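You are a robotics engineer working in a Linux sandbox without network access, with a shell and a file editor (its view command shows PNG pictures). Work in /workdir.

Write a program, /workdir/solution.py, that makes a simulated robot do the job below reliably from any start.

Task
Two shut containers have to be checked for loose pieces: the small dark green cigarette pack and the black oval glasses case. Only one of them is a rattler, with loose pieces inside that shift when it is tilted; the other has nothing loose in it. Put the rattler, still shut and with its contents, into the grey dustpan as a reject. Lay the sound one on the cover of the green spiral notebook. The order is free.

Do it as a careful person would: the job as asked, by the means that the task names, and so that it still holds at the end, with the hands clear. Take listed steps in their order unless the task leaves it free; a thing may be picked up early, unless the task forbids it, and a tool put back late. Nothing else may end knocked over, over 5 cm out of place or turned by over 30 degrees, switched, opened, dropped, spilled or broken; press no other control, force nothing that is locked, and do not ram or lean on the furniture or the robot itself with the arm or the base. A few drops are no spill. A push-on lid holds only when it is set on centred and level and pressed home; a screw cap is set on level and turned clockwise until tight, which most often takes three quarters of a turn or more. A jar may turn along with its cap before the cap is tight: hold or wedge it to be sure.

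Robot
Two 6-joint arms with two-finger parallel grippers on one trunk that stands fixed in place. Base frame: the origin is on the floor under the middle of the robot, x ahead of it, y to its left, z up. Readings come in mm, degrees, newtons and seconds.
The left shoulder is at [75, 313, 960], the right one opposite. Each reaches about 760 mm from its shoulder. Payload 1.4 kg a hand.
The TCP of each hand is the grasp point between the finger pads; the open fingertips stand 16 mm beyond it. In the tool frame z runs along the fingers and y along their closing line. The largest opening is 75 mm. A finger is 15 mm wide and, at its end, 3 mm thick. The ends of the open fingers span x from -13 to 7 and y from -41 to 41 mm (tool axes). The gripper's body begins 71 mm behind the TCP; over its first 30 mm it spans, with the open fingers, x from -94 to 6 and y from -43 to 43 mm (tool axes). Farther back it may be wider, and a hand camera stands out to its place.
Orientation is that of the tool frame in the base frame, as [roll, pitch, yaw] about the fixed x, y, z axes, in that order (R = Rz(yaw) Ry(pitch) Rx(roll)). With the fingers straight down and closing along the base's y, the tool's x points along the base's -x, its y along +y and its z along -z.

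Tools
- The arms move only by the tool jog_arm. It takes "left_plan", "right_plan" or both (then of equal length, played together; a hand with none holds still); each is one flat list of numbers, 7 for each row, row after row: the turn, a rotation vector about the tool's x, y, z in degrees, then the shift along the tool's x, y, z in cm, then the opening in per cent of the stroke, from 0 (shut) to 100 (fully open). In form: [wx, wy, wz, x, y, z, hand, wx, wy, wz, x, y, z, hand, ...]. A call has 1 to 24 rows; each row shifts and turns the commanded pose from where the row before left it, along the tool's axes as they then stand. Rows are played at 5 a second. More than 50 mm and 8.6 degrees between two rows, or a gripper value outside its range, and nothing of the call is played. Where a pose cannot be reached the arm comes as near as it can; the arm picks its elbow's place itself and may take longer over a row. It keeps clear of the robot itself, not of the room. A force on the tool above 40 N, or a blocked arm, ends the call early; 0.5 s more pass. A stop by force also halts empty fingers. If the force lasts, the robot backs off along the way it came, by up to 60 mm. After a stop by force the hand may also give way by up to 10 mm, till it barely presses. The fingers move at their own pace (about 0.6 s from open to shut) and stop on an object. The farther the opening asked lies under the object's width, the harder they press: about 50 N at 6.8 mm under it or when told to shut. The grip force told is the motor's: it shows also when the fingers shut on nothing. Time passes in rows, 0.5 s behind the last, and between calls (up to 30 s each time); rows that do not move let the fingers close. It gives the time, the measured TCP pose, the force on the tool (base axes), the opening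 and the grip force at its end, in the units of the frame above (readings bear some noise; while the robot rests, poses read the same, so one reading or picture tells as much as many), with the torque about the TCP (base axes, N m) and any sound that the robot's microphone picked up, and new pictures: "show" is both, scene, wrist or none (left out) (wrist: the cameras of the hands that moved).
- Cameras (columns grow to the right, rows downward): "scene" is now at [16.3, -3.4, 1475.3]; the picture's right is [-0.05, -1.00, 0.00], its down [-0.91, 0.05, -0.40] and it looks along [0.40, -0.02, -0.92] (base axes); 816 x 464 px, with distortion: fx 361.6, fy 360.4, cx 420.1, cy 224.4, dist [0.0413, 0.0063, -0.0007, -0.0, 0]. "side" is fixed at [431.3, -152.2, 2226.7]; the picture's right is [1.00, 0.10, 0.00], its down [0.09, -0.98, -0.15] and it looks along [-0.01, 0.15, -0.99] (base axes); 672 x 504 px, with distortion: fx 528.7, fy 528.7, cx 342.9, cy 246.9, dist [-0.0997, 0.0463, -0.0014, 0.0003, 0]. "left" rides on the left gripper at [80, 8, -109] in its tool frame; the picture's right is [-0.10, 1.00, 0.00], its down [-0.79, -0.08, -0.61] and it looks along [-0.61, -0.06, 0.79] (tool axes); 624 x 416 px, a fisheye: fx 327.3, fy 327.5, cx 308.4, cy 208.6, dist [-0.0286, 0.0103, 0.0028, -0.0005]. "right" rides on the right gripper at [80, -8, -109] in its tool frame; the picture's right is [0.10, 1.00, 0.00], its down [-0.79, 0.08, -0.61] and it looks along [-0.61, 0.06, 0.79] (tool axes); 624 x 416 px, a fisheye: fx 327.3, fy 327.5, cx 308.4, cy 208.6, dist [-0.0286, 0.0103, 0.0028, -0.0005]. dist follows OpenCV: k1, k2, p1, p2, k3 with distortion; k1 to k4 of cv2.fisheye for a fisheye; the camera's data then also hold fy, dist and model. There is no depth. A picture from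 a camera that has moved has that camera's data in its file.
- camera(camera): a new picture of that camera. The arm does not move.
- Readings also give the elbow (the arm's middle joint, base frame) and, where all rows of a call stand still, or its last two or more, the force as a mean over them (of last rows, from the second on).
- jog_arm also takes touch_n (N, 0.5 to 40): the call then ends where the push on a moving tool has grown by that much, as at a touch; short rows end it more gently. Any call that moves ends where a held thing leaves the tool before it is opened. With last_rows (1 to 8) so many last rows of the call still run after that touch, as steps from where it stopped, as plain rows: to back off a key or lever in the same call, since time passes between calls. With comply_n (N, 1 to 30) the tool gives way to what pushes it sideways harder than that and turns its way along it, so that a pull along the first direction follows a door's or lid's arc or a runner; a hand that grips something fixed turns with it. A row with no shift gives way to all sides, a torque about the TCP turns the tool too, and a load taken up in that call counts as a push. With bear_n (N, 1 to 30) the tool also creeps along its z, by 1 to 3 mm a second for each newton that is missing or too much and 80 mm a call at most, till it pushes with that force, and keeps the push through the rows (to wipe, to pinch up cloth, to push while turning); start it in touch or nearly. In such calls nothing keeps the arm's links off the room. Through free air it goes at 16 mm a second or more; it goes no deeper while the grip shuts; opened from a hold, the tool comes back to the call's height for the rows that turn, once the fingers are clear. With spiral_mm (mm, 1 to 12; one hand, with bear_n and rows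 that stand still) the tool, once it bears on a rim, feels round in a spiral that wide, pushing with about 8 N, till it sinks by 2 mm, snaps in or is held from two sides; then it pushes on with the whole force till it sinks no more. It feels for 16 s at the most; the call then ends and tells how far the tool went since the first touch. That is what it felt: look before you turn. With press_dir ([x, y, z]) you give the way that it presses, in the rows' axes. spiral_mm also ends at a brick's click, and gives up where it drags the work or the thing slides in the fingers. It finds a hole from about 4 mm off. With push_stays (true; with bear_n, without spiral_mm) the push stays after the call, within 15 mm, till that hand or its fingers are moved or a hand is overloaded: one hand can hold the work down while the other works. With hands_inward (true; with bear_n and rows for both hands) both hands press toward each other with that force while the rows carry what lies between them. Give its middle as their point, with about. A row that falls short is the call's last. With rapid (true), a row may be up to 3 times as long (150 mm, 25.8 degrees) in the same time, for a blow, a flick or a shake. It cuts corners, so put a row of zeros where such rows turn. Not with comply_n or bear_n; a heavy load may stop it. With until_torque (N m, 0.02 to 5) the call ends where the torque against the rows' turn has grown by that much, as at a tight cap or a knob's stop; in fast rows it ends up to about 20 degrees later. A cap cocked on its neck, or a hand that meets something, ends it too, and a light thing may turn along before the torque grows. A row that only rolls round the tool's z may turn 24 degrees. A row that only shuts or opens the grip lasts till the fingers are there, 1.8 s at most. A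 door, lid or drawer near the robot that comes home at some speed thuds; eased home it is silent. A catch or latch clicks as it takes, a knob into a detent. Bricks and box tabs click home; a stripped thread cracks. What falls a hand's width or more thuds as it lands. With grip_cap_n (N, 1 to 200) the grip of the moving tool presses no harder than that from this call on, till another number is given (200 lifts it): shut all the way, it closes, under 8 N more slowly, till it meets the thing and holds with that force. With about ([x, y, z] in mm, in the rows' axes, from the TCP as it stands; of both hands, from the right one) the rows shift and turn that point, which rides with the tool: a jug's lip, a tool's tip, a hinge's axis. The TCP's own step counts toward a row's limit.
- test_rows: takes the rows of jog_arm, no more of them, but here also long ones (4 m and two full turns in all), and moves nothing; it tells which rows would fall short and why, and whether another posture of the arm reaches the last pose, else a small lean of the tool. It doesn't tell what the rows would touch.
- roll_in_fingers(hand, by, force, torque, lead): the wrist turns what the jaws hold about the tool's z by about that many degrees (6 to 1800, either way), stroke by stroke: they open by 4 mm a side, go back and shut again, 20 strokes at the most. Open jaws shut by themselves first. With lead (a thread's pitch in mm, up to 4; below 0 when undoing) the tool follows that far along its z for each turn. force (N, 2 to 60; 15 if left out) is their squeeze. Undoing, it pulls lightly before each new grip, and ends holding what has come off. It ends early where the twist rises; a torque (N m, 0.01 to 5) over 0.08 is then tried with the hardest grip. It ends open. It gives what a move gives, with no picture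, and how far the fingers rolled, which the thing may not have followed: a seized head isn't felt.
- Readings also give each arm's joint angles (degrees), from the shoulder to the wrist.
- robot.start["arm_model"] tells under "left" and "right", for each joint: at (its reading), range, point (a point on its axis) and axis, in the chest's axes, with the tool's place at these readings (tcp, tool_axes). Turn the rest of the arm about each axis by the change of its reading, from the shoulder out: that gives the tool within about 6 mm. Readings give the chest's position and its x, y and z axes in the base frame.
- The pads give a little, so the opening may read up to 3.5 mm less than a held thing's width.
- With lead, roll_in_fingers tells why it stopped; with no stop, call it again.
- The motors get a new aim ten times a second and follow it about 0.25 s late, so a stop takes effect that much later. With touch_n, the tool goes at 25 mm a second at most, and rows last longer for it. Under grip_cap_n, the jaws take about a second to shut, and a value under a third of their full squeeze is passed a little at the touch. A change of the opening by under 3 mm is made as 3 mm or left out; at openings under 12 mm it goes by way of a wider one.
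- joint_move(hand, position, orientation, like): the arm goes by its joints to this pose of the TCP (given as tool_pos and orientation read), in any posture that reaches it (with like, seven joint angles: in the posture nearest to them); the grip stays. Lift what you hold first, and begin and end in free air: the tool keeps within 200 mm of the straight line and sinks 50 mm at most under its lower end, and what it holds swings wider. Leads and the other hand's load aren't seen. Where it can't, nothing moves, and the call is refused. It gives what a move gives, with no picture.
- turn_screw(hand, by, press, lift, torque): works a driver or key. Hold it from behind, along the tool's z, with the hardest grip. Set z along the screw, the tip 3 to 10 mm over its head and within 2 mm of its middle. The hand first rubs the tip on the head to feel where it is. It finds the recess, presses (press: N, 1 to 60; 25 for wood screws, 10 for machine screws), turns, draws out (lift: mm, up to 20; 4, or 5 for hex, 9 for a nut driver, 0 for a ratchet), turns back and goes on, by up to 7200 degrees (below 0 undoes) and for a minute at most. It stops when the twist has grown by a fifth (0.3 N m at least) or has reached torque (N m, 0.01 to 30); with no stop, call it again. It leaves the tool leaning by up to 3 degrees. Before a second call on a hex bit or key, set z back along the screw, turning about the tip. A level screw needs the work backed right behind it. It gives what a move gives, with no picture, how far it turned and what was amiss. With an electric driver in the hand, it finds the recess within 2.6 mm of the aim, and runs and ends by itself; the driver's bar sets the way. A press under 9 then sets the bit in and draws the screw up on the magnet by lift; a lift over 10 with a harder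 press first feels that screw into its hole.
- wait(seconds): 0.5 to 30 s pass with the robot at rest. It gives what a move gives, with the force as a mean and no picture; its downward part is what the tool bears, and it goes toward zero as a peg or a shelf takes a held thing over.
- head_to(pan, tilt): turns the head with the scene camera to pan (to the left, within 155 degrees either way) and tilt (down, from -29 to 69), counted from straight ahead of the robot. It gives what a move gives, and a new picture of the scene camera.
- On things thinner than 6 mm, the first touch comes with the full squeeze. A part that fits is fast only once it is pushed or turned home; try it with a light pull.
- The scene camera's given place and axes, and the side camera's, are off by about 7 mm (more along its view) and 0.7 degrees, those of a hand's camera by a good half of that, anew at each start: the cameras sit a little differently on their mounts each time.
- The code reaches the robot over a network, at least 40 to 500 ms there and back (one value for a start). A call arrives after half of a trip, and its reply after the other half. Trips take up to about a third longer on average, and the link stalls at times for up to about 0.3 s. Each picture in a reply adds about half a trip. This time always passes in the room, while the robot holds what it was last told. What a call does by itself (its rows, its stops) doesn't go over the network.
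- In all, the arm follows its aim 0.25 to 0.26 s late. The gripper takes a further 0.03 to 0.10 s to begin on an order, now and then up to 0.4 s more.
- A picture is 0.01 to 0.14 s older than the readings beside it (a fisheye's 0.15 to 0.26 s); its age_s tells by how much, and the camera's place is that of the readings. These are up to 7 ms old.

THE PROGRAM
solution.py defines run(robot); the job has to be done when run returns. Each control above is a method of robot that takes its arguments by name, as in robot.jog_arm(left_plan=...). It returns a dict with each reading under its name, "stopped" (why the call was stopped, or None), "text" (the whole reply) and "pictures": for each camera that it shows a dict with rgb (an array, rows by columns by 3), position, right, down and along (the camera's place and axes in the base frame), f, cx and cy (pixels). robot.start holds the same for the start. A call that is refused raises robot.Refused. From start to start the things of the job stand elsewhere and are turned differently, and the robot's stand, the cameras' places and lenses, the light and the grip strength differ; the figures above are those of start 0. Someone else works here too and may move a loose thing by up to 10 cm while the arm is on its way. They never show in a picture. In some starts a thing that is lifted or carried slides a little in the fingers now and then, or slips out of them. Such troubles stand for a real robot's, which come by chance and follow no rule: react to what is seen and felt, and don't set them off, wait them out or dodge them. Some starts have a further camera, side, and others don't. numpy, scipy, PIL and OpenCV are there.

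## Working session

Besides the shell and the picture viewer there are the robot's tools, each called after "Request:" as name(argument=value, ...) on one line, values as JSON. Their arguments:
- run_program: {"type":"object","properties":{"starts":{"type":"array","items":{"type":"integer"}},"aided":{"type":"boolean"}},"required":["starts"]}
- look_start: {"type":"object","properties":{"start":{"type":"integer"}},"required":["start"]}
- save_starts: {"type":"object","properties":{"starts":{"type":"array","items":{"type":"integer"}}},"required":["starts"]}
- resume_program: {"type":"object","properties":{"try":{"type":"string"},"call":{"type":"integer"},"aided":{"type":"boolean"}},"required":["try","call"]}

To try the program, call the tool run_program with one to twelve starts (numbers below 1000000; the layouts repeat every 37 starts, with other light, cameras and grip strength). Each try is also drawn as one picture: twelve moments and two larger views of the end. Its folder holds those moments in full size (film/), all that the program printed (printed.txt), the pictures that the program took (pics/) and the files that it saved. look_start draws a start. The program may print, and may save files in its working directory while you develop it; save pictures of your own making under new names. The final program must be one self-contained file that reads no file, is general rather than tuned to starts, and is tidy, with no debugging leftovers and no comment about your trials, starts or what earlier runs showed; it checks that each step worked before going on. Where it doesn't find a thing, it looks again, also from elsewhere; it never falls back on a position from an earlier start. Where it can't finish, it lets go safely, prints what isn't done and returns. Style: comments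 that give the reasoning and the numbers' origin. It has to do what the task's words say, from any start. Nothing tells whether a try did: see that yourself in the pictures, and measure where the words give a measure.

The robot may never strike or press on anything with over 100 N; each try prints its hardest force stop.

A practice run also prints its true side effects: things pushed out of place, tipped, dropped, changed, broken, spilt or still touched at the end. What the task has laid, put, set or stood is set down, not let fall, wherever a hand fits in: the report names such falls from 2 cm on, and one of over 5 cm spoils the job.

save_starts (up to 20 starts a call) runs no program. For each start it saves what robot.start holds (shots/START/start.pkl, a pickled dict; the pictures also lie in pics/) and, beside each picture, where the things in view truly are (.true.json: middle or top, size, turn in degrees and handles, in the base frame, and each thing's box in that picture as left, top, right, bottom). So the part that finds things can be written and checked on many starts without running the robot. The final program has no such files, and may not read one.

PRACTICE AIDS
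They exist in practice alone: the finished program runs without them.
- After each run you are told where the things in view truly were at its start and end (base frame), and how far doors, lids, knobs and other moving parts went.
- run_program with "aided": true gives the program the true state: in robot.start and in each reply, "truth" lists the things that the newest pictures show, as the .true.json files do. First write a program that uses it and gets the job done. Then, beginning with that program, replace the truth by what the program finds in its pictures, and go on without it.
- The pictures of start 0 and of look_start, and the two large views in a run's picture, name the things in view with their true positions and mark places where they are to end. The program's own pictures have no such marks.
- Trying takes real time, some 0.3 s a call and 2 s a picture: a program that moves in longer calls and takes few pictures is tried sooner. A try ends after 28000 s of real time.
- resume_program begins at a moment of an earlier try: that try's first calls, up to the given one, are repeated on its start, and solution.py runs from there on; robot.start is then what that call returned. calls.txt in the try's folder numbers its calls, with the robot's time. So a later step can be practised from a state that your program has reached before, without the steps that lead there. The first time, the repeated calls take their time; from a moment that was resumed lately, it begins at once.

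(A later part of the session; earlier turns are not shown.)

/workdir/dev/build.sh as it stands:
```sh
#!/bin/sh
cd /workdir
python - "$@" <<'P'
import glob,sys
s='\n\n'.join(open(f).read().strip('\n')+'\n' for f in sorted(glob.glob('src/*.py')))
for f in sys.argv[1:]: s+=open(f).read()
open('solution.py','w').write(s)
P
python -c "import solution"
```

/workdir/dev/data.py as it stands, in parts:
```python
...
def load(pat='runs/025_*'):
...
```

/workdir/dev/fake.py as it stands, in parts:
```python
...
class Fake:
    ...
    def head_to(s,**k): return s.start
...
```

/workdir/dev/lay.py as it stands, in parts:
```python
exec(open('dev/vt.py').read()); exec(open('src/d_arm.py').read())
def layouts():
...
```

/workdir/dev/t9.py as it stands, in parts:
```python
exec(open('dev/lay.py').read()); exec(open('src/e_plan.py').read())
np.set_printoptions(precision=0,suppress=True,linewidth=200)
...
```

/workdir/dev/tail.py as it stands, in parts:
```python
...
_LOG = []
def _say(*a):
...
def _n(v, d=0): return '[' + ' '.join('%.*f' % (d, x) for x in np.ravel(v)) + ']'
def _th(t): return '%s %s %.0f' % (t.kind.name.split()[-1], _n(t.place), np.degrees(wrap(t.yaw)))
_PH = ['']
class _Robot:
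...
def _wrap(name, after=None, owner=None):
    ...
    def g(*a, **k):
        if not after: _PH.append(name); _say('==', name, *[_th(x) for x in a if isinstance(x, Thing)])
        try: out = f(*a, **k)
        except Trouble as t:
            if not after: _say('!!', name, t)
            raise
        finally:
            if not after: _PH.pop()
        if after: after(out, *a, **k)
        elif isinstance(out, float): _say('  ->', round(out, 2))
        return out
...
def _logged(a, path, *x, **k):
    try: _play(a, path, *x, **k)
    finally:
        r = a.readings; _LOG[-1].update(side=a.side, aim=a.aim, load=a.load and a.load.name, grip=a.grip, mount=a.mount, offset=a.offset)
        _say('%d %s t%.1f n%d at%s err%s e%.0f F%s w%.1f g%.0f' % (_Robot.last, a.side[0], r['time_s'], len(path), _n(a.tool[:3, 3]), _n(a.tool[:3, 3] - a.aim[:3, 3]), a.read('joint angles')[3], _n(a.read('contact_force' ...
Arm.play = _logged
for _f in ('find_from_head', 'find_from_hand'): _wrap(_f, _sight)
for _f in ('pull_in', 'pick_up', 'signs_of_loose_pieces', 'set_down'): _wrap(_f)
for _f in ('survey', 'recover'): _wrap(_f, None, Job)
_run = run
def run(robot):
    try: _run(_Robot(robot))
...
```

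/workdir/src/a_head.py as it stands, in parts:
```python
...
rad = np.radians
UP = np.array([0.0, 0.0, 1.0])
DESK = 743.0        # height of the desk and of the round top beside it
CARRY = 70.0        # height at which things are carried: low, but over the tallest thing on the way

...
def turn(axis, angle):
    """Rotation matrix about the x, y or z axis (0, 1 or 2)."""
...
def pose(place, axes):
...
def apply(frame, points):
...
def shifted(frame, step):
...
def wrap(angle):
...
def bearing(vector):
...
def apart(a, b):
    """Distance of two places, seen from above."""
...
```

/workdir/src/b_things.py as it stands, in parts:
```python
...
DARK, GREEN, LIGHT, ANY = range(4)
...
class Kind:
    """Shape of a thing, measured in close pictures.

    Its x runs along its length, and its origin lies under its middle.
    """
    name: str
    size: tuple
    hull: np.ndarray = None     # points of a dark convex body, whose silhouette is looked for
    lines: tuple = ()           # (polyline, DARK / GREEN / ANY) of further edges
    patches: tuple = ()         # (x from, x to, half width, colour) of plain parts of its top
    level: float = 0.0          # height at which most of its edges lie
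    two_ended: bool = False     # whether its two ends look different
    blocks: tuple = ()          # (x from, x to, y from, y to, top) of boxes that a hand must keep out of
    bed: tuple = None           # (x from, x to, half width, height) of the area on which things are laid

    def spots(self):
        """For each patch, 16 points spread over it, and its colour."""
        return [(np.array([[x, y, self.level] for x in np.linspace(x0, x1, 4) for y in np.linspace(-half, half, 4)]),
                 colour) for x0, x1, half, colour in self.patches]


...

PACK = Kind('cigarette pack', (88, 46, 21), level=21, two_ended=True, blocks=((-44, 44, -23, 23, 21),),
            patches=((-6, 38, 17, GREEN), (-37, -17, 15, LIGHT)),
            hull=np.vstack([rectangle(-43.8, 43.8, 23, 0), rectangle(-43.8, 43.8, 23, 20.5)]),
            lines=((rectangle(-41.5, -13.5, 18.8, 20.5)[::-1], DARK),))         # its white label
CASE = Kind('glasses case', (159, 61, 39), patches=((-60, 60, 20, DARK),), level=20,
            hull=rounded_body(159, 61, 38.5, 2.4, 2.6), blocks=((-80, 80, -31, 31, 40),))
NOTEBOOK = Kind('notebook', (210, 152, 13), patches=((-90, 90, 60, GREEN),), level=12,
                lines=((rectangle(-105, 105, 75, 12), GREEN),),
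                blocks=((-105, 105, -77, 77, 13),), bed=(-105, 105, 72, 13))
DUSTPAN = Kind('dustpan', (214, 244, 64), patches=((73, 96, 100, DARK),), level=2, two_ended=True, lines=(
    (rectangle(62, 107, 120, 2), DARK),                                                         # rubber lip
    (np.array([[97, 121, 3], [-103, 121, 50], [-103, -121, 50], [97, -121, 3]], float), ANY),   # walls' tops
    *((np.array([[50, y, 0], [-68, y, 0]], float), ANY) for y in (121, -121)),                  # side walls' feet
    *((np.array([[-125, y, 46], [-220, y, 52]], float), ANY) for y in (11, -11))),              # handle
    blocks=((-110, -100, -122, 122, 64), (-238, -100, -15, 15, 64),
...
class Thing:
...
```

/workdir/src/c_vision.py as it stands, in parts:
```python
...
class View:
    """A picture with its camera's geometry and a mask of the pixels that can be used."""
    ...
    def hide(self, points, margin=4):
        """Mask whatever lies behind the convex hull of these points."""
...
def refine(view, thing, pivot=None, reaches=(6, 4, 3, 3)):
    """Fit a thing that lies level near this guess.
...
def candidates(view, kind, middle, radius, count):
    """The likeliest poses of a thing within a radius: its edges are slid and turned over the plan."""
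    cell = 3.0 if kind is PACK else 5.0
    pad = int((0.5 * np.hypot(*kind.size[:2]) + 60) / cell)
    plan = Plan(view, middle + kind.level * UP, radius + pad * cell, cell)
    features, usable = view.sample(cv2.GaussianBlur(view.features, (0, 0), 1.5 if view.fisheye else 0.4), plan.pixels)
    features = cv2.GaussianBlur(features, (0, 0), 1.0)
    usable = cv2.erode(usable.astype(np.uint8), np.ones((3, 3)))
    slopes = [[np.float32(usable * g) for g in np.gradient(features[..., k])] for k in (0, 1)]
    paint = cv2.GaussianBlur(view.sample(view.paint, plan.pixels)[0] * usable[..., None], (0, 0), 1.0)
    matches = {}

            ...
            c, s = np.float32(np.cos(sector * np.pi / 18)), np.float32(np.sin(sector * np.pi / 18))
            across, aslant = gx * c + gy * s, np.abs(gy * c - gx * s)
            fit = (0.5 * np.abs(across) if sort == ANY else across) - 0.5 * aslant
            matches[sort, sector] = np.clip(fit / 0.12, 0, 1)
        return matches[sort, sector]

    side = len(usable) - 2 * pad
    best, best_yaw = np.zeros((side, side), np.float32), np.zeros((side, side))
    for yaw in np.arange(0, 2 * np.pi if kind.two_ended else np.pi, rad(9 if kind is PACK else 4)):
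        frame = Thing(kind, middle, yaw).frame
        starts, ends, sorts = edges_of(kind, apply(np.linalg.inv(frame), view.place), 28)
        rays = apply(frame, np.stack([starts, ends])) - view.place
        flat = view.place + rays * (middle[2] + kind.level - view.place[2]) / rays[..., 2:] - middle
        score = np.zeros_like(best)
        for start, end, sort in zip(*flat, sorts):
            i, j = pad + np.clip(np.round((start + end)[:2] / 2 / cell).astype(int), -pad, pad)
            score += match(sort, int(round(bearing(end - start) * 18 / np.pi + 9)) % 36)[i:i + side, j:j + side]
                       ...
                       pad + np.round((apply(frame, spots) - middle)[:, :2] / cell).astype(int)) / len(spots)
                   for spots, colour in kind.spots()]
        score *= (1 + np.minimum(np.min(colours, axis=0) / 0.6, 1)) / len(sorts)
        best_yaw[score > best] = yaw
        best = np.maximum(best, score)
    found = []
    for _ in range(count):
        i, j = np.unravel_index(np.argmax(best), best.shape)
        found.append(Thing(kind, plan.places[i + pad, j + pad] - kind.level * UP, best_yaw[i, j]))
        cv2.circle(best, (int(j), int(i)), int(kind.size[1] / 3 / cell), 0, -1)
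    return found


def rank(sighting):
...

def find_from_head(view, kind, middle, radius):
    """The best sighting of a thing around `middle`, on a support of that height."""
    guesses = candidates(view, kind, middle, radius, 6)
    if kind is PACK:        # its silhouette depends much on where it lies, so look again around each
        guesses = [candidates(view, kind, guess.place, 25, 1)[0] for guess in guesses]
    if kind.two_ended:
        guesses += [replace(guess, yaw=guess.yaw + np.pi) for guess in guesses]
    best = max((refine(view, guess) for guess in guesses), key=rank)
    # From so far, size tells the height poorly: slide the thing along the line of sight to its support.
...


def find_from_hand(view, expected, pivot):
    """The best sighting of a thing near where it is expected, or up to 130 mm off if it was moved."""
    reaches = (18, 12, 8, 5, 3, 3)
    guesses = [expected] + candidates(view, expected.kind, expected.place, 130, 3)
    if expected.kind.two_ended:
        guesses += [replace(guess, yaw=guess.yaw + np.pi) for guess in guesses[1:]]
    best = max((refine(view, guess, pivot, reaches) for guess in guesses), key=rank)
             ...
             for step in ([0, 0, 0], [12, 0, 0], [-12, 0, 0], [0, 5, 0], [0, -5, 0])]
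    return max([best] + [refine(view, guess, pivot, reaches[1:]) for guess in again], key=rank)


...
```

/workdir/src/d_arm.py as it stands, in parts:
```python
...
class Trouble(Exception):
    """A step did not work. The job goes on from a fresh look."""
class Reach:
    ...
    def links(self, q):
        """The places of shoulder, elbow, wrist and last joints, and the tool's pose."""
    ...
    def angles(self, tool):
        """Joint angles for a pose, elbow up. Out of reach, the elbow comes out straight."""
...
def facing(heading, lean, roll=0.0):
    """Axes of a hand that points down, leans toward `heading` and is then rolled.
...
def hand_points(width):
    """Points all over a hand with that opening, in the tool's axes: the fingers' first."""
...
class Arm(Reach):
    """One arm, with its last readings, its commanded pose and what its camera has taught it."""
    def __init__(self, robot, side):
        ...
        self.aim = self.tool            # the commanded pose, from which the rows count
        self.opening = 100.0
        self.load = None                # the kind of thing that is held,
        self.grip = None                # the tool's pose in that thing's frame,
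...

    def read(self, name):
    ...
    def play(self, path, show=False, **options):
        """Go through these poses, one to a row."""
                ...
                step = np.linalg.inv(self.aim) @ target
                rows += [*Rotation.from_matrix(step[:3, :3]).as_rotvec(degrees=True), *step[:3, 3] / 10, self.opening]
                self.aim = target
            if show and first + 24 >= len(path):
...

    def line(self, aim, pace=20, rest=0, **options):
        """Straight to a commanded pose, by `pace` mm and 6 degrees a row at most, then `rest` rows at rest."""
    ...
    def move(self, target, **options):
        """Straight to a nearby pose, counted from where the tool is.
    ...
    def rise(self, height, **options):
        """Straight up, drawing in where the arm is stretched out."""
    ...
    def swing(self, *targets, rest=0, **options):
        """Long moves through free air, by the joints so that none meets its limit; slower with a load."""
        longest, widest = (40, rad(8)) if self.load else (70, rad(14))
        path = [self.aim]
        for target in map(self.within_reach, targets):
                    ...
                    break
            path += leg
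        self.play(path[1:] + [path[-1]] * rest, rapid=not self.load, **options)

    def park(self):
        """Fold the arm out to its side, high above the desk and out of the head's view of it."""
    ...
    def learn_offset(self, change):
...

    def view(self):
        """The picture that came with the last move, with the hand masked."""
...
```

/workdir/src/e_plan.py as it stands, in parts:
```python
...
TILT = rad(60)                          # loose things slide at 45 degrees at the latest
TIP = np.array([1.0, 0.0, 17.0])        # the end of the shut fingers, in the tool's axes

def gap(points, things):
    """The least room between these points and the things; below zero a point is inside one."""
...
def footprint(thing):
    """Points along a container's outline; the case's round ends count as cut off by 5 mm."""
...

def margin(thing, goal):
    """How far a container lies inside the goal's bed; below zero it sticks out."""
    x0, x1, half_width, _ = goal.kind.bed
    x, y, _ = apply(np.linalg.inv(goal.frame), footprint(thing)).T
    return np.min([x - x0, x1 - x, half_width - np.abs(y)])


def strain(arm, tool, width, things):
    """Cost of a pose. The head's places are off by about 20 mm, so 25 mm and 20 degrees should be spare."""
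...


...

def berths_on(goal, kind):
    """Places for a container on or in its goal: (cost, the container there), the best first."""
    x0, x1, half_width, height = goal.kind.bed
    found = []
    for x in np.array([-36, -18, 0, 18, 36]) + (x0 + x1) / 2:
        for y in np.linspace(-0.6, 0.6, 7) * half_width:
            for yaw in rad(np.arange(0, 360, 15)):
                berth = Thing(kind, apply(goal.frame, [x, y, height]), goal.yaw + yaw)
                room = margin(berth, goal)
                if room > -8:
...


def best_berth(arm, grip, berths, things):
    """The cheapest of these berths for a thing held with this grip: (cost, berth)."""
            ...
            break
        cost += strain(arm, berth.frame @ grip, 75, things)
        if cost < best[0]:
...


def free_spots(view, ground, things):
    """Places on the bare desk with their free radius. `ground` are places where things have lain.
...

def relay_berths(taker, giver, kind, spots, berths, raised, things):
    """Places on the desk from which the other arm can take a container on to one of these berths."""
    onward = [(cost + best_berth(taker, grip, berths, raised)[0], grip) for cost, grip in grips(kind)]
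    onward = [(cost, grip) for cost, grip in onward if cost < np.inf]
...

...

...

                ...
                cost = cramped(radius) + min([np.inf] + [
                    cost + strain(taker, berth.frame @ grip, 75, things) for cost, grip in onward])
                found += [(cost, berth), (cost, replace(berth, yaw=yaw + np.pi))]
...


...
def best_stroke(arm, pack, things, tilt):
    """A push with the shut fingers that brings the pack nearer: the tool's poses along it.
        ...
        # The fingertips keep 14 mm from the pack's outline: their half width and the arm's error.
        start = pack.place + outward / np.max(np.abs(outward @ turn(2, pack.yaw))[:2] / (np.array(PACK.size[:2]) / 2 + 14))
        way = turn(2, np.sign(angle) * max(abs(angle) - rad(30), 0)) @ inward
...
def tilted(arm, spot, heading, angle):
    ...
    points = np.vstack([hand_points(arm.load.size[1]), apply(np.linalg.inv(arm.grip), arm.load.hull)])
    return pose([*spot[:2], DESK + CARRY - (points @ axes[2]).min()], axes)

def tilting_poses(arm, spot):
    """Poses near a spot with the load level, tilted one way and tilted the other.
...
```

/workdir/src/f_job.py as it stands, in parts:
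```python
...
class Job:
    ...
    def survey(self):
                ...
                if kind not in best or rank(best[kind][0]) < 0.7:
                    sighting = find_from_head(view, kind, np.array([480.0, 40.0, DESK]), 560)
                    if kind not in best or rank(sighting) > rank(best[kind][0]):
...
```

View /workdir/dev/m1.png

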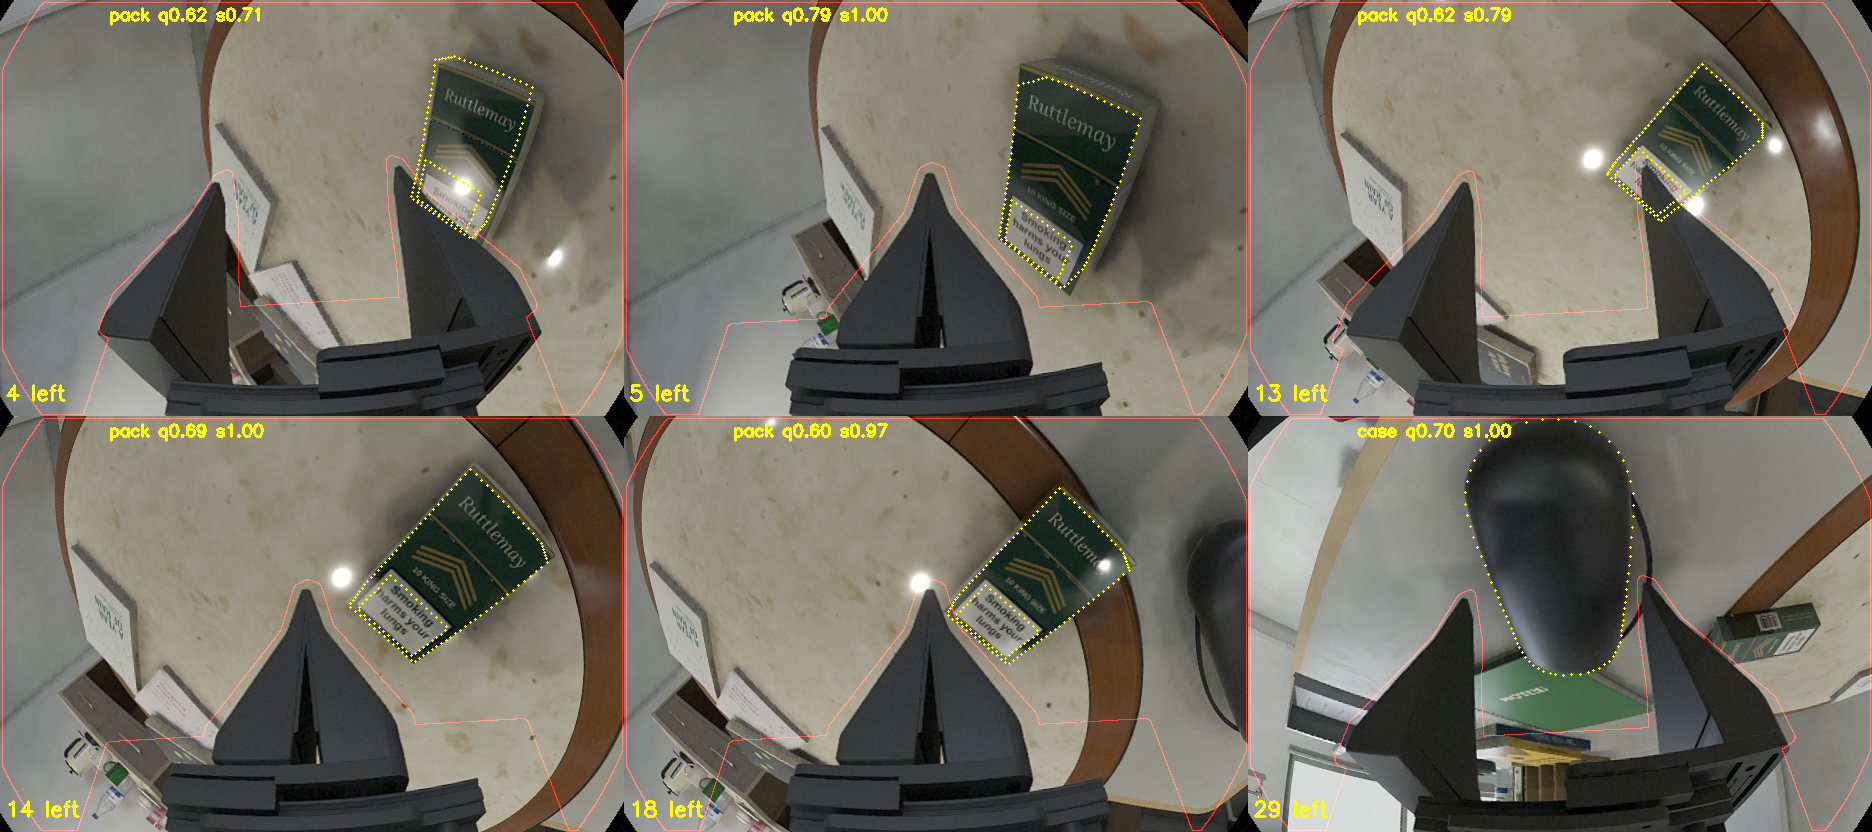

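```bash
cd /workdir && cp -r src /tmp/src_v1 && python - <<'E'
def sub(path, *pairs):
    s=open(path).read()
    for a,b in pairs:
        assert s.count(a)==1,(path,a,s.count(a))
        s=s.replace(a,b)
    open(path,'w').write(s)

sub('src/a_head.py',("CARRY = 70.0        # height at which things are carried: low, but over the tallest thing on the way",
 "CARRY = 80.0        # height at which things are carried: low, but over the dustpan's 64 mm when the arm sags"))

sub('src/b_things.py',
("    blocks: tuple = ()          #","    glossy: bool = False        # whether its sides can mirror the desk, so that only its top shows\n    span: float = 75.0          # opening of the fingers before the grip and after it\n    squeeze: float = 0.0        # force of the grip, in N\n    blocks: tuple = ()          #"),
("PACK = Kind('cigarette pack', (88, 46, 21), level=21, two_ended=True, blocks=((-44, 44, -23, 23, 21),),\n",
 "# A carton takes only a light grip; 15 N is still some 70 times its weight.\nPACK = Kind('cigarette pack', (88, 46, 21), level=21, two_ended=True, glossy=True, squeeze=15,\n            blocks=((-44, 44, -23, 23, 21),),\n"),
("CASE = Kind('glasses case', (159, 61, 39), patches=((-60, 60, 20, DARK),), level=20,\n",
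 "# A stiff strap arches along one side of the case, 40 mm from its axis. A fully open finger would land\n# on it and roll the case over; at 68 mm it goes down between the two.\nCASE = Kind('glasses case', (159, 61, 39), patches=((-60, 60, 20, DARK),), level=20, span=68, squeeze=25,\n"))

sub('src/c_vision.py',
("    cell = 3.0 if kind is PACK else 5.0\n","    cell, step = (3.0, rad(9)) if kind.size[0] < 100 else (5.0, rad(4))\n"),
("np.pi, rad(9 if kind is PACK else 4)):","np.pi, step):"),
('''def find_from_head(view, kind, middle, radius):
    """The best sighting of a thing around `middle`, on a support of that height."""
    guesses = candidates(view, kind, middle, radius, 6)
    if kind is PACK:        # its silhouette depends much on where it lies, so look again around each
''','''def find_from_afar(view, kind, middle, radius):
    """The best sighting of a thing around `middle`, on a support of that height."""
    guesses = candidates(view, kind, middle, radius, 6)
    if kind.size[0] < 100:      # the pack's silhouette depends much on where it lies, so look again around each
'''),
("        found.append(Thing(kind, plan.places[i + pad, j + pad] - kind.level * UP, best_yaw[i, j]))\n","        found.append(Thing(kind, plan.places[i + pad, j + pad] - kind.level * UP, best_yaw[i, j]))\n"),
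("    found = []\n    for _ in range(count):\n","    best *= np.linalg.norm((plan.places - middle)[pad:-pad, pad:-pad, :2], axis=2) < radius\n    found = []\n    for _ in range(count):\n"),
('''    return max([best] + [refine(view, guess, pivot, reaches[1:]) for guess in again], key=rank)
''','''    if kind.glossy:
        again += [replace(guess, kind=replace(kind, hull=kind.hull[kind.hull[:, 2] > 0])) for guess in again]
    best = max([best] + [refine(view, guess, pivot, reaches[1:]) for guess in again], key=rank)
    return replace(best, thing=replace(best.thing, kind=kind))
'''),
('''    reaches = (18, 12, 8, 5, 3, 3)
    guesses = [expected] + candidates(view, expected.kind, expected.place, 130, 3)
    if expected.kind.two_ended:
''','''    kind, reaches = expected.kind, (18, 12, 8, 5, 3, 3)
    guesses = [expected] + candidates(view, kind, expected.place, 130, 3)
    if kind.two_ended:
'''))

sub('src/d_arm.py',
("        self.opening = 100.0\n        self.load","        self.opening = 75.0             # as commanded\n        self.load"),
("*step[:3, 3] / 10, self.opening]","*step[:3, 3] / 10,\n                         self.opening / 0.75]"),
("        self.opening = 100.0\n        parked","        self.opening = 75.0\n        parked"),
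("        longest, widest = (40, rad(8)) if self.load else (70, rad(14))\n","        longest, widest = (50, rad(11)) if self.load else (70, rad(14))\n"),
("            path += leg\n        self.play(path[1:] + [path[-1]] * rest, rapid=not self.load, **options)",
 "            path += leg + [leg[-1]]         # fast rows would cut the corner without this rest\n        self.play(path[1:] + [path[-1]] * rest, rapid=True, **options)"),
('''    def view(self):''','''    def hide_in(self, view):
        """Mask this arm and its load in another camera's picture. Its links are about 110 mm thick."""
        joints, tool = self.links(self.angles(self.tool))
        cube = np.array([[x, y, z] for x in (-55, 55) for y in (-55, 55) for z in (-55, 55)])
        for a, b in zip(joints, joints[1:]):
            view.hide(np.vstack([a + cube, b + cube]), 2)
        view.hide(apply(tool, hand_points(self.read('width'))))
        if self.load:
            view.hide(apply(tool @ np.linalg.inv(self.grip), self.load.hull))

    def view(self):'''))

s=open('src/e_plan.py').read()
a=s.index('def strain('); b=s.index('def berths_on(')
s=s[:a]+'''def strain(arm, thing, grip, things):
    """Cost of holding a thing where it lies.

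    The head's places are off by about 20 mm, so 25 mm of room and 20 degrees in each joint should be spare.
    """
    tool = thing.frame @ grip
    slack = arm.slack(tool)
    if slack < 0:
        return np.inf
    higher = [other for other in things if other.place[2] + other.kind.size[2] > thing.place[2] + 3]
    room = gap(apply(tool, hand_points(thing.kind.span)), higher)
    return np.inf if room < -3 else max(1 - slack / rad(20), 0) * 3 + max(1 - room / 25, 0) ** 2 * 6


def grips(kind):
    """Ways to hold a container across its width: (cost, the tool's pose in its frame).

    Leaning out adds reach, and so does holding it nearer to one end. The grip is deep, so that the
    thing can slide a long way before it falls: the TCP is 20 mm up, which leaves 3 mm under the tips.
    """
    return [((lean / 25) ** 2 + max(lean - 35, 0) / 5 + (shift / 11) ** 2,
             pose(turn(2, end) @ [-shift, 0, DEPTH], facing(end, rad(lean))))
            for end in (0, np.pi) for lean in (0, 10, 20, 28, 35, 40, 45) for shift in (0, 15, 28)
            if shift < kind.size[0] / 5]


def holds_on(arm, thing, things):
    """The grips that this arm can take on a thing where it lies, with their costs."""
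    found = [(cost + strain(arm, thing, grip, things), grip) for cost, grip in grips(thing.kind)]
    return [(cost, grip) for cost, grip in found if cost < np.inf]


'''+s[b:]
open('src/e_plan.py','w').write(s)
sub('src/e_plan.py',
("TIP = np.array","DEPTH = 20.0                            # height of the TCP over the foot of a thing that it grips\nTIP = np.array"),
("strain(arm, berth.frame @ grip, 75, things)","strain(arm, berth, grip, things)"),
("def relay_berths(taker, giver, kind, spots, berths, raised, things):","def relay_berths(giver, taker, kind, spots, berths, things):"),
("best_berth(taker, grip, berths, raised)","best_berth(taker, grip, berths, things)"),
("strain(taker, berth.frame @ grip, 75, things)","strain(taker, berth, grip, things)"),
("np.array(PACK.size[:2])","np.array(pack.kind.size[:2])"),
("DESK + CARRY - (points","DESK + CARRY + 5 - (points"),
('''def margin(thing, goal):
    """How far a container lies inside the goal's bed; below zero it sticks out."""
    x0, x1, half_width, _ = goal.kind.bed
    x, y, _ = apply(np.linalg.inv(goal.frame), footprint(thing)).T
''','''def margin(points, goal):
    """How far these points lie inside the goal's bed; below zero one sticks out."""
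    x0, x1, half_width, _ = goal.kind.bed
    x, y, _ = apply(np.linalg.inv(goal.frame), points).T
'''),
("room = margin(berth, goal)","room = margin(footprint(berth), goal)"))
E
cat > src/f_hand.py <<'E'
# ---------------------------------------------------------------------------------- handling

SHIFT = 0.06        # N m; the least change of torque that stands out from the readings' noise of 0.02
SINK = 7.0          # a load that has slid this far toward the fingertips has used up half of its hold


def look_at(arm, thing):
    """Find a thing in the picture that came with the arm's last move: (it, the hand's true tilt)."""
    sighting = find_from_hand(arm.view(), thing, arm.tool[:3, 3])
    if rank(sighting) < 0.5:
        raise Trouble(f'the {arm.side} hand does not see the {thing.kind.name} where it was')
    if abs(wrap(sighting.thing.yaw - thing.yaw)) > np.pi / 2:       # keep the same end in front
        return replace(sighting.thing, yaw=sighting.thing.yaw + np.pi), sighting.tilt
    return sighting.thing, sighting.tilt


def moved(a, b, distance, degrees):
    return apart(a.place, b.place) > distance or abs(wrap(2 * (a.yaw - b.yaw))) / 2 > rad(degrees)


def pull_in(arm, pack, things):
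    """Draw the pack toward the robot with one stroke of the shut fingers."""
    # Look from above where the stroke would begin, or from as near to that as the arm gets.
    path = best_stroke(arm, pack, things, np.eye(3)) or [
        pose(pack.place, facing(bearing(pack.place - arm.root), rad(60), np.pi / 2))]
    arm.opening = 0
    arm.swing(shifted(path[0], 80 * UP), show=True)
    found, tilt = look_at(arm, pack)
    if moved(found, pack, 50, 25):
        raise Trouble('the pack has been moved')
    arm.learn_offset(found.place - pack.place)
    pack, things = found, [replace(thing, place=thing.place + found.place - pack.place) for thing in things]
    path = best_stroke(arm, pack, things, tilt)
    if path is None:
        raise Trouble('the fingertips reach no side of the pack')
    arm.swing(shifted(path[0], 38 * UP), show=True)
    found, _ = look_at(arm, pack)
    if moved(found, pack, 15, 12):
        raise Trouble('the pack has been moved')
    path = [shifted(tool, found.place - pack.place) for tool in path]
    # Behind the pack the fingers come to rest on its far edge; the soft arm then presses with about 5 N.
    arm.move(path[0], pace=10)
    lag = np.clip(path[0][2, 3] - arm.tool[2, 3], -8, 8) + arm.aim[2, 3] - path[0][2, 3]
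    for tool in path[1:]:
        arm.line(shifted(tool, lag * UP), pace=10)
    arm.rise(CARRY + 40)


def pick_up(arm, thing, grip):
    """Close in on a container, looking on the way, grip it and lift it."""
    kind, tilt = thing.kind, np.eye(3)

    def backed(distance):
        tool = thing.frame @ grip
        axes = tilt.T @ tool[:3, :3]
        return pose(tool[:3, 3] - distance * axes[:, 2], axes)

    def off(distance):
        """How far the hand is from there: across the thing, and in height."""
        error = arm.tool[:3, 3] - backed(distance)[:3, 3]
        return abs(error @ thing.frame[:3, 1]), error[2]

    arm.opening = 75
    arm.swing(shifted(backed(110), backed(0)[:3, 0] * 15), show=True)
    found, tilt = look_at(arm, thing)
    if moved(found, thing, 60, 25):
        raise Trouble(f'the {kind.name} has been moved')
    arm.learn_offset(found.place - thing.place)
    thing = found
    if arm.slack(backed(0)) < -rad(3):
        raise Trouble(f'the {kind.name} lies farther away than it seemed')
    # Someone may move it until the last moment, so look twice more; 28 mm back the tips are just above it.
    arm.opening = kind.span
    for distance in (60, 28):
        arm.move(backed(distance), rest=1, show=True)
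        found, tilt = look_at(arm, thing)
        if moved(found, thing, 18, 12):
            raise Trouble(f'the {kind.name} has been moved')
        thing = found
    for _ in range(3):          # of the room beside each finger, use up a third at most
        if off(28)[0] > (kind.span - kind.size[1]) / 6:
            arm.move(backed(28))
    arm.move(backed(0), pace=8, show=True)
    if off(0)[1] > 2.5:
        arm.move(backed(0))
    if off(0)[1] > 9:
        raise Trouble(f'the fingers did not get down beside the {kind.name}')
    arm.opening = 0
    arm.play([arm.aim] * 3, grip_cap_n=kind.squeeze)
    if not arm.holds(kind):
        raise Trouble(f'the fingers did not get a square hold on the {kind.name}')
    arm.load, arm.grip, arm.source = kind, np.linalg.inv(thing.frame) @ arm.tool, thing
    arm.rise(CARRY + 15, pace=25)


def has_sunk(arm):
    """Find the level load in the last picture, note where it now sits and tell if it is about to fall."""
    view, tool = arm.view(), arm.tool
    frame = tool @ np.linalg.inv(arm.grip)
    guesses = [Thing(arm.load, apply(frame, step), bearing(frame[:3, 0]))
               for step in ([0, 0, 0], [0, 0, -8], [10, 0, -3], [-10, 0, -3])]
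    sighting = max((refine(view, guess, tool[:3, 3], (12, 8, 5, 3, 3)) for guess in guesses), key=rank)
    if rank(sighting) > 0.45:
        arm.grip = pose(apply(np.linalg.inv(sighting.thing.frame), tool[:3, 3]) * [1, 0, 1], arm.grip[:3, :3])
    return arm.grip[2, 3] > DEPTH + 2 + SINK


def signs_of_loose_pieces(arm, spot):
    """Tilt the load to each end in turn. Above 1 it rattles; None means that it needs a new grip first.

    Loose pieces may be heard, and they stay at the end that was down last, which shows in the torque
    about the fingers' closing line once the container is level again.
    """
    level, *ends = tilting_poses(arm, spot)
    # Friction adds 0.03 N m against each joint's last motion, so they all come to rest from the same side.
    beside = arm.links(arm.angles(level) + rad([3, -5, 4, 4, 4, 4]))[1]
    arm.swing(level, show=True)
    arm.sounds, shifts = 0, []
    while not shifts or (len(shifts) < 5 and (abs(np.mean(shifts)) > SHIFT / 2 or arm.sounds == 1)):
        torques = []
        for end in ends:
            if has_sunk(arm):
                return None
            arm.swing(end, beside, level, rest=1, show=True)
            torques.append(np.dot(arm.read('moment'), arm.tool[:3, 1]))
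        shifts.append(torques[0] - torques[1])
    return max(abs(np.mean(shifts)) / SHIFT, arm.sounds / 1.5)      # a single sound may come from elsewhere


def lower(arm, berth):
    """Lower the load onto a berth until the arm stalls, and ease the push again.

    The force reading is mostly friction, but a touch shows plainly as a hand that stops sinking. A
    load that has turned in the fingers touches early, with one end; pressing on lays it flat.
    Returns how far above the berth's height the load has come to rest.
    """
    target, stalls = berth.frame @ arm.grip, 0
    for _ in range(14):
        height = arm.tool[2, 3]
        arm.move(shifted(arm.tool, -9 * UP) if stalls else pose([*target[:2, 3], height - 9], target[:3, :3]))
        stalls = stalls + 1 if height - arm.tool[2, 3] < 3.5 else 0
        if stalls >= (2 if height - target[2, 3] < 12 else 3):
            arm.rise(9 * stalls - 6)
            return arm.tool[2, 3] - target[2, 3]
        if height - target[2, 3] < -35:
            break
    raise Trouble(f'nothing bears the {berth.kind.name} at its place')


def let_go(arm):
    arm.opening, arm.load = arm.load.span, None
    arm.play([arm.aim] * 2)
    arm.rise(CARRY + 20)
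E
cat > src/g_job.py <<'E'
# --------------------------------------------------------------------------------------- job

class Job:
    """Each round starts from a fresh look at the desk and does the next thing that is missing."""

    def __init__(self, robot):
        self.robot = robot
        self.arms = Arm(robot, 'left'), Arm(robot, 'right')
        self.things = {}        # as the head last saw them
        self.ground = []        # places where things have lain
        self.spots = []         # of bare desk between those
        self.signs = {}         # of loose pieces, for each container that has been tilted
        self.laid = set()       # the containers that were set down at their goals, and did not fall there
        self.misses = 0         # rounds in a row that ended in trouble
        self.chance = np.random.default_rng(0)

    def goal_of(self, kind):
        """Exactly one container rattles. Pieces that fit in the pack may be too light to hear or feel,
        so it is the rattler unless the case shows signs, and the stronger ones."""
        rattler = CASE if self.signs.get(CASE, 0) > max(self.signs.get(PACK, 0), 1) else PACK
        return DUSTPAN if kind is rattler else NOTEBOOK

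    def views(self):
        """Pictures of the desk from ever other sides, each with its shift against the head's places."""
        for pan, tilt in ((5, 55), (30, 48), (-25, 52)):
            yield View(self.robot.head_to(pan=pan, tilt=tilt)['pictures']['scene']), np.zeros(3)
        for arm in self.arms:       # leaning by 38 degrees, a hand has its camera look straight down
            arm.swing(pose([520, 200 * arm.outward, DESK + 280], facing(0, rad(38))), show=True)
            view = arm.view()
            arm.park()
            yield view, arm.offset

    def survey(self):
        """Find all four things, with both arms out of the way."""
        for arm in self.arms:
            arm.park()
        best, overview = {}, None
        for view, offset in self.views():
            overview = overview or view
            for kind in (PACK, CASE, NOTEBOOK, DUSTPAN):
                if kind not in best or rank(best[kind][0]) < 0.7:
                    # The circle takes in all that the two arms reach on the desk.
                    sighting = find_from_afar(view, kind, np.array([400.0, 40.0, DESK]) + offset, 600)
                    if kind not in best or rank(sighting) > rank(best[kind][0]):
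                        best[kind] = sighting, view.place, offset
            if all(rank(sighting) >= 0.7 for sighting, _, _ in best.values()):
                break
        for kind, (sighting, _, _) in best.items():
            if rank(sighting) < 0.5:
                raise Trouble(f'the {kind.name} was not found')
        self.things = {kind: replace(sighting.thing, place=sighting.thing.place - offset)
                       for kind, (sighting, _, offset) in best.items()}
        for kind in (PACK, CASE):       # what lies on a goal is higher than the desk, and so nearer to the eye
            thing, eye = self.things[kind], best[kind][1]
            for goal in (NOTEBOOK, DUSTPAN):
                raised = thing.place + (eye - thing.place) * goal.bed[3] / (eye[2] - DESK)
                if margin([raised], self.things[goal]) > 0:
                    self.things[kind] = replace(thing, place=raised)
        self.ground += [thing.place for thing in self.things.values()]
        self.spots = free_spots(overview, self.ground, self.things.values())

    def goals_have_moved(self, arm):
        """Look past the working arm at the notebook and the dustpan, and note any new place."""
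        view = View(self.robot.camera(camera='scene')['pictures']['scene'])
        arm.hide_in(view)
        changed = False
        for kind in (NOTEBOOK, DUSTPAN):
            old = self.things[kind]
            there = refine(view, old)
            if there.seen > 0.3 and there.quality > 0.75 and not moved(there.thing, old, 12, 6):
                continue
            new = find_from_afar(view, kind, old.place, 130)
            if new.seen > 0.3 and new.quality > max(0.7, there.quality) and moved(new.thing, old, 12, 6):
                self.things[kind], changed = new.thing, True
        if changed:
            self.spots = [(place, min(radius, gap(place[None], self.things.values()))) for place, radius in self.spots]
        return changed

    def missing(self):
        """The containers that are not yet checked and at their goals. The head's places of two things
        in one picture agree within about 10 mm, so that much may seem to stick out."""
        return [kind for kind in (CASE, PACK) if kind not in self.signs or kind not in self.laid
                or margin(footprint(self.things[kind]), self.things[self.goal_of(kind)]) < -12]

    def seen_by(self, arm, kind):
        """A thing, and the list of the others, in an arm's own readings."""
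        things = {key: replace(thing, place=thing.place + arm.offset) for key, thing in self.things.items()}
        return things.pop(kind), list(things.values())

    def berths(self, arm, kind):
        """Where this arm may take a container: to its goal, or to the desk for the other arm."""
        thing, others = self.seen_by(arm, kind)
        direct = berths_on(self.seen_by(arm, self.goal_of(kind))[0], thing.kind)
        spots = [(place + arm.offset, radius) for place, radius in self.spots]
        relays = relay_berths(arm, self.arms[arm is self.arms[0]], thing.kind, spots, direct, others)
        return sorted(direct + [(cost + 2, berth) for cost, berth in relays], key=lambda entry: entry[0])

    def plan(self, kind):
        """The arm, grip and berth for a container's next move. After trouble, chance brings in other grips."""
        plans = []
        for arm in self.arms:
            thing, others = self.seen_by(arm, kind)
            holds = holds_on(arm, thing, others)
            berths = self.berths(arm, kind) if holds else []
            for cost, grip in holds:
                onward, berth = best_berth(arm, grip, berths, others)
                if berth:
                    plans.append((cost + onward + self.chance.uniform(0, 2 * max(self.misses - 1, 0)), arm, grip, berth))
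        if not plans:
            raise Trouble(f'no arm can take the {kind.name} to the {self.goal_of(kind).name}')
        return min(plans, key=lambda plan: plan[0])[1:]

    def bring(self, kind):
        """Pick a container up, check it if that is still to do, and set it down at or nearer to its goal."""
        arm, grip, berth = self.plan(kind)
        before = arm.offset
        self.laid.discard(kind)
        pick_up(arm, self.seen_by(arm, kind)[0], grip)
        if kind not in self.signs:
            # Near the berth is well inside the desk's edges, should it fall.
            signs = signs_of_loose_pieces(arm, 0.3 * arm.source.place + 0.7 * (berth.place + arm.offset - before))
            if signs is not None:
                self.signs[kind] = signs
                print(f'Tilted the {kind.name}:', 'it rattles.' if signs > 1 else 'nothing was heard or felt.')
        for _ in range(4):
            _, berth = best_berth(arm, arm.grip, self.berths(arm, kind), self.seen_by(arm, kind)[1])
            if berth is None:
                raise Trouble(f'the {kind.name} is not held so that it could be set down at its goal')
            arm.swing(shifted(berth.frame @ arm.grip, CARRY * UP), show=True)
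            has_sunk(arm)
            if self.goals_have_moved(arm):
                continue
            arm.move(shifted(berth.frame @ arm.grip, 22 * UP))
            if not self.goals_have_moved(arm):
                break
            arm.rise(CARRY - 10)
        else:
            raise Trouble(f'the goal of the {kind.name} does not stay in one place')
        if lower(arm, berth) > 22:      # the arm's own error in height is 12 mm at most
            raise Trouble(f'something is under the {kind.name}')
        let_go(arm)
        self.laid.add(kind)

    def advance(self):
        """Do the next step. The pack is drawn in first, while the case cannot yet be knocked off the notebook."""
        missing = self.missing()
        if PACK in missing:
            arm = min(self.arms, key=lambda arm: apart(arm.root, self.things[PACK].place))
            pack, others = self.seen_by(arm, PACK)
            if apart(pack.place, arm.root) > 540 and not any(cost < 3.5 for cost, _ in holds_on(arm, pack, others)):
                return pull_in(arm, pack, others)
        return self.bring(missing[0])

    def recover(self):
        """Leave both hands empty and above everything. A load goes back to where it came from."""
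        for arm in self.arms:
            for attempt in range(4):
                try:
                    if arm.load:
                        if attempt < 2:
                            arm.rise(max(DESK + CARRY + 30 - arm.tool[2, 3], 0))
                            arm.swing(shifted(arm.source.frame @ arm.grip, CARRY * UP))
                        else:       # the way back is barred, so it goes down where it is
                            frame = arm.tool @ np.linalg.inv(arm.grip)
                            arm.source = Thing(arm.load, np.array([*frame[:2, 3], DESK]), bearing(frame[:3, 0]))
                        lower(arm, arm.source)
                        let_go(arm)
                    if arm.tool[2, 3] < DESK + CARRY + 20:
                        if arm.opening == 0 and arm.read('width') > 3:      # something is between the fingers
                            arm.opening = min(arm.read('width') + 10, 75)
                            arm.play([arm.aim] * 2)
                        arm.rise(DESK + CARRY + 45 - arm.tool[2, 3])
                    break
                except Trouble as trouble:
                    print(f'While clearing the {arm.side} hand: {trouble}.')

    def work(self):
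        """A job without trouble takes 3 to 8 rounds; give up after 30, or after 8 bad ones in a row."""
        for rounds_left in range(30, -1, -1):
            try:
                self.survey()
                if not self.missing():
                    print('Done:', ' and '.join(f'the {kind.name} lies {"in" if self.goal_of(kind) is DUSTPAN else "on"} '
                                                f'the {self.goal_of(kind).name}' for kind in (CASE, PACK)) + '.')
                    return
                if not rounds_left:
                    break
                self.advance()
                self.misses = 0
            except Trouble as trouble:
                print(f'Looking again: {trouble}.')
                self.recover()
                self.misses += 1
                if self.misses == 8:
                    break
        for kind in self.missing() if self.things else (CASE, PACK):
            print(f'Not done: the {kind.name} is not', 'set down at its goal.' if kind in self.signs else 'checked and sorted.')


def run(robot):
    Job(robot).work()
E
rm src/f_job.py
sed -i "s/'find_from_head', 'find_from_hand'/'find_from_afar', 'find_from_hand'/; s/'signs_of_loose_pieces', 'set_down')/'signs_of_loose_pieces', 'lower')/" dev/tail.py
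sed -i "s/find_from_head/find_from_afar/g" dev/t*.py
python - <<'E'
s=open('/workdir/dev/tail.py').read()
s=s.replace("_run = run\n","""def _tr(name):
    for e in _LOG[::-1]:
        for t in e['r'].get('truth') or []:
            if t['name'] == name: return t
def _sunk(out, arm):
    t = _tr(arm.load.name)
    _say('   held', _n(arm.grip[:3, 3], 1), out, 'TRUE dz %.0f t%s' % (arm.tool[2, 3] - t['centre'][2] + arm.load.size[2] / 2, t['tilt']) if t else '')
_wrap('has_sunk', _sunk)
_wrap('goals_have_moved', lambda out, j, a: _say('   goals moved', out), Job)
_wrap('plan', lambda out, j, k: _say('   plan', out[0].side, 'lean %.0f shift %.0f' % (np.degrees(np.arccos(-out[1][2, 2])), np.hypot(*out[1][:2, 3])), _th(out[2])), Job)
_run = run
""")
s=s.replace("r.get('heard') or '',","(lambda t: 'T%s t%s' % (_n(t['centre']), t['tilt']) if t else '')(_tr(_CUR[0])), r.get('heard') or '',")
s=s.replace("_PH = ['']","_PH = ['']; _CUR = ['']")
s=s.replace("if not after: _PH.append(name);","for x in a:\n            if isinstance(x, Thing) and not after: _CUR[0] = x.kind.name\n        if not after: _PH.append(name);")
open('/workdir/dev/tail.py','w').write(s)
E
dev/build.sh dev/tail.py && python dev/t1.py 2>&1 | tail -8; cat dev/t1.py
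```

```text
s1 0.93  1.00  1.00  0.93  | s3 0.62  1.00  1.00  0.79  | s5 0.95  0.98  1.00  0.93  | s8 0.98  0.99  1.00  0.87  | s9 0.84  1.00  1.00  0.93  | s14 0.84  1.00  1.00  0.75  | s16 0.85  1.00  1.00  0.80  | s19 0.97  0.99  1.00  0.94  | 0 0.89  0.96  1.00  0.42  | 1 0.99  1.00  1.00  0.87  | 2 0.86  0.96  1.00  0.72  | 3 0.67  1.00  1.00  0.66  | 4 (0.97) 0.91  0.50  0.70  | 5 0.98  0.91  0.69  0.71  | 6 0.98  1.00  0.82  0.74  | 7 0.59  0.99  0.71  0.78  | 8 0.97  0.90  0.53  0.72  | 9 0.84  1.00  0.86  (0.46) | 10 0.50  1.00  1.00  (0.49) | 11 0.87  1.00  0.73  0.68  | 12 0.95  0.97  0.99  (0.51) | 13 0.99  0.97  0.88  0.58  | 14 0.87  1.00  0.93  (0.44) | 15 0.97  1.00  1.00  0.57  | 16 0.64  1.00  0.83  (0.47) | 17 (0.74) 1.00  0.82  0.66  | 18 (0.76) (0.87) 0.70  0.62  | 19 0.94  0.78  1.00  0.58  | 20 0.98  0.97  0.99  0.79  | 21 0.95  1.00  0.81  0.57  | 22 0.88  1.00  0.90  0.73  | 23 0.95  0.99  0.79  0.48  | 24 0.82  0.91  0.83  (0.64) | 25 0.90  1.00  0.78  0.73  | 26 0.91  0.93  0.75  0.54  | 27 0.99  1.00  1.00  0.79  | 28 (0.69) 0.79  0.69  0.65  | 29 0.98  0.96  1.00  0.67  | 30 0.98  0.99  0.57  0.63  | 31 0.88  1.00  1.00  0.76  | 32 (0.35) 0.98  0.84  0.77  | 33 0.99  0.99  0.79  0.77  | 34 (0.92) 0.94  0.56  (0.39) | 35 0.96  1.00  0.58  0.69  | 36 0.99  0.97  0.64  (0.41) | 
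 cigarette pack [2.54 2.22 0.   0.19] [12.41 10.03  0.    0.98] [32.48 22.9   0.    2.31]

 glasses case [ 2.56  2.76 -0.   -0.22] [8.76 9.   0.   0.6 ] [24.51 19.38  0.    1.69]

 notebook [-0.93  2.41 -0.   -0.01] [9.94 8.63 0.   0.59] [30.08 21.86  0.    1.73]

 dustpan [ 2.5   0.08 -0.   -0.13] [8.44 7.62 0.   0.83] [27.11 17.9   0.    2.83]
exec(open('dev/vt.py').read())
np.set_printoptions(precision=2,suppress=True,linewidth=200)
E={k:[] for k in KINDS}
for name,pic,T in scenes():
    v=View(pic); out=[]
    for k in KINDS:
        s=find_from_afar(v,k,np.array([550,50,DESK]),620)
        if k.name in T:
            e=err(s.thing,true_thing(k,T[k.name])); good=np.hypot(*e[:2])<35 and abs(e[3])<10
            if good: E[k].append(e)
            out.append(('%.2f ' if good else '(%.2f)')%s.quality)
        else: out.append('[%.2f]'%s.quality)
    print(name,*out,end=' | ')
for k in KINDS: print('\n',k.name,np.mean(E[k],0),np.std(E[k],0),np.abs(E[k]).max(0))
```

```bash
cd /workdir && python - <<'E'
exec(open('/dev/stdin').read()) if 0 else None
s=open('src/g_job.py').read()
s=s.replace("""        for view, offset in self.views():
""","""        for count, (view, offset) in enumerate(self.views()):
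""").replace("""            if all(rank(sighting) >= 0.7 for sighting, _, _ in best.values()):
""","""            # A thing in the clear ranks above 0.8, against a dark ground about 0.6, and clutter below 0.5.
            if all(rank(sighting) >= (0.7 if count < 2 else 0.55) for sighting, _, _ in best.values()):
""")
open('src/g_job.py','w').write(s)
E
cat > dev/sub.py <<'E'
def sub(path, *pairs):
    s=open(path).read()
    for a,b in pairs:
        assert s.count(a)==1,(path,a,s.count(a))
        s=s.replace(a,b)
    open(path,'w').write(s)
E
dev/build.sh dev/tail.py
```

```text
(no output)
```

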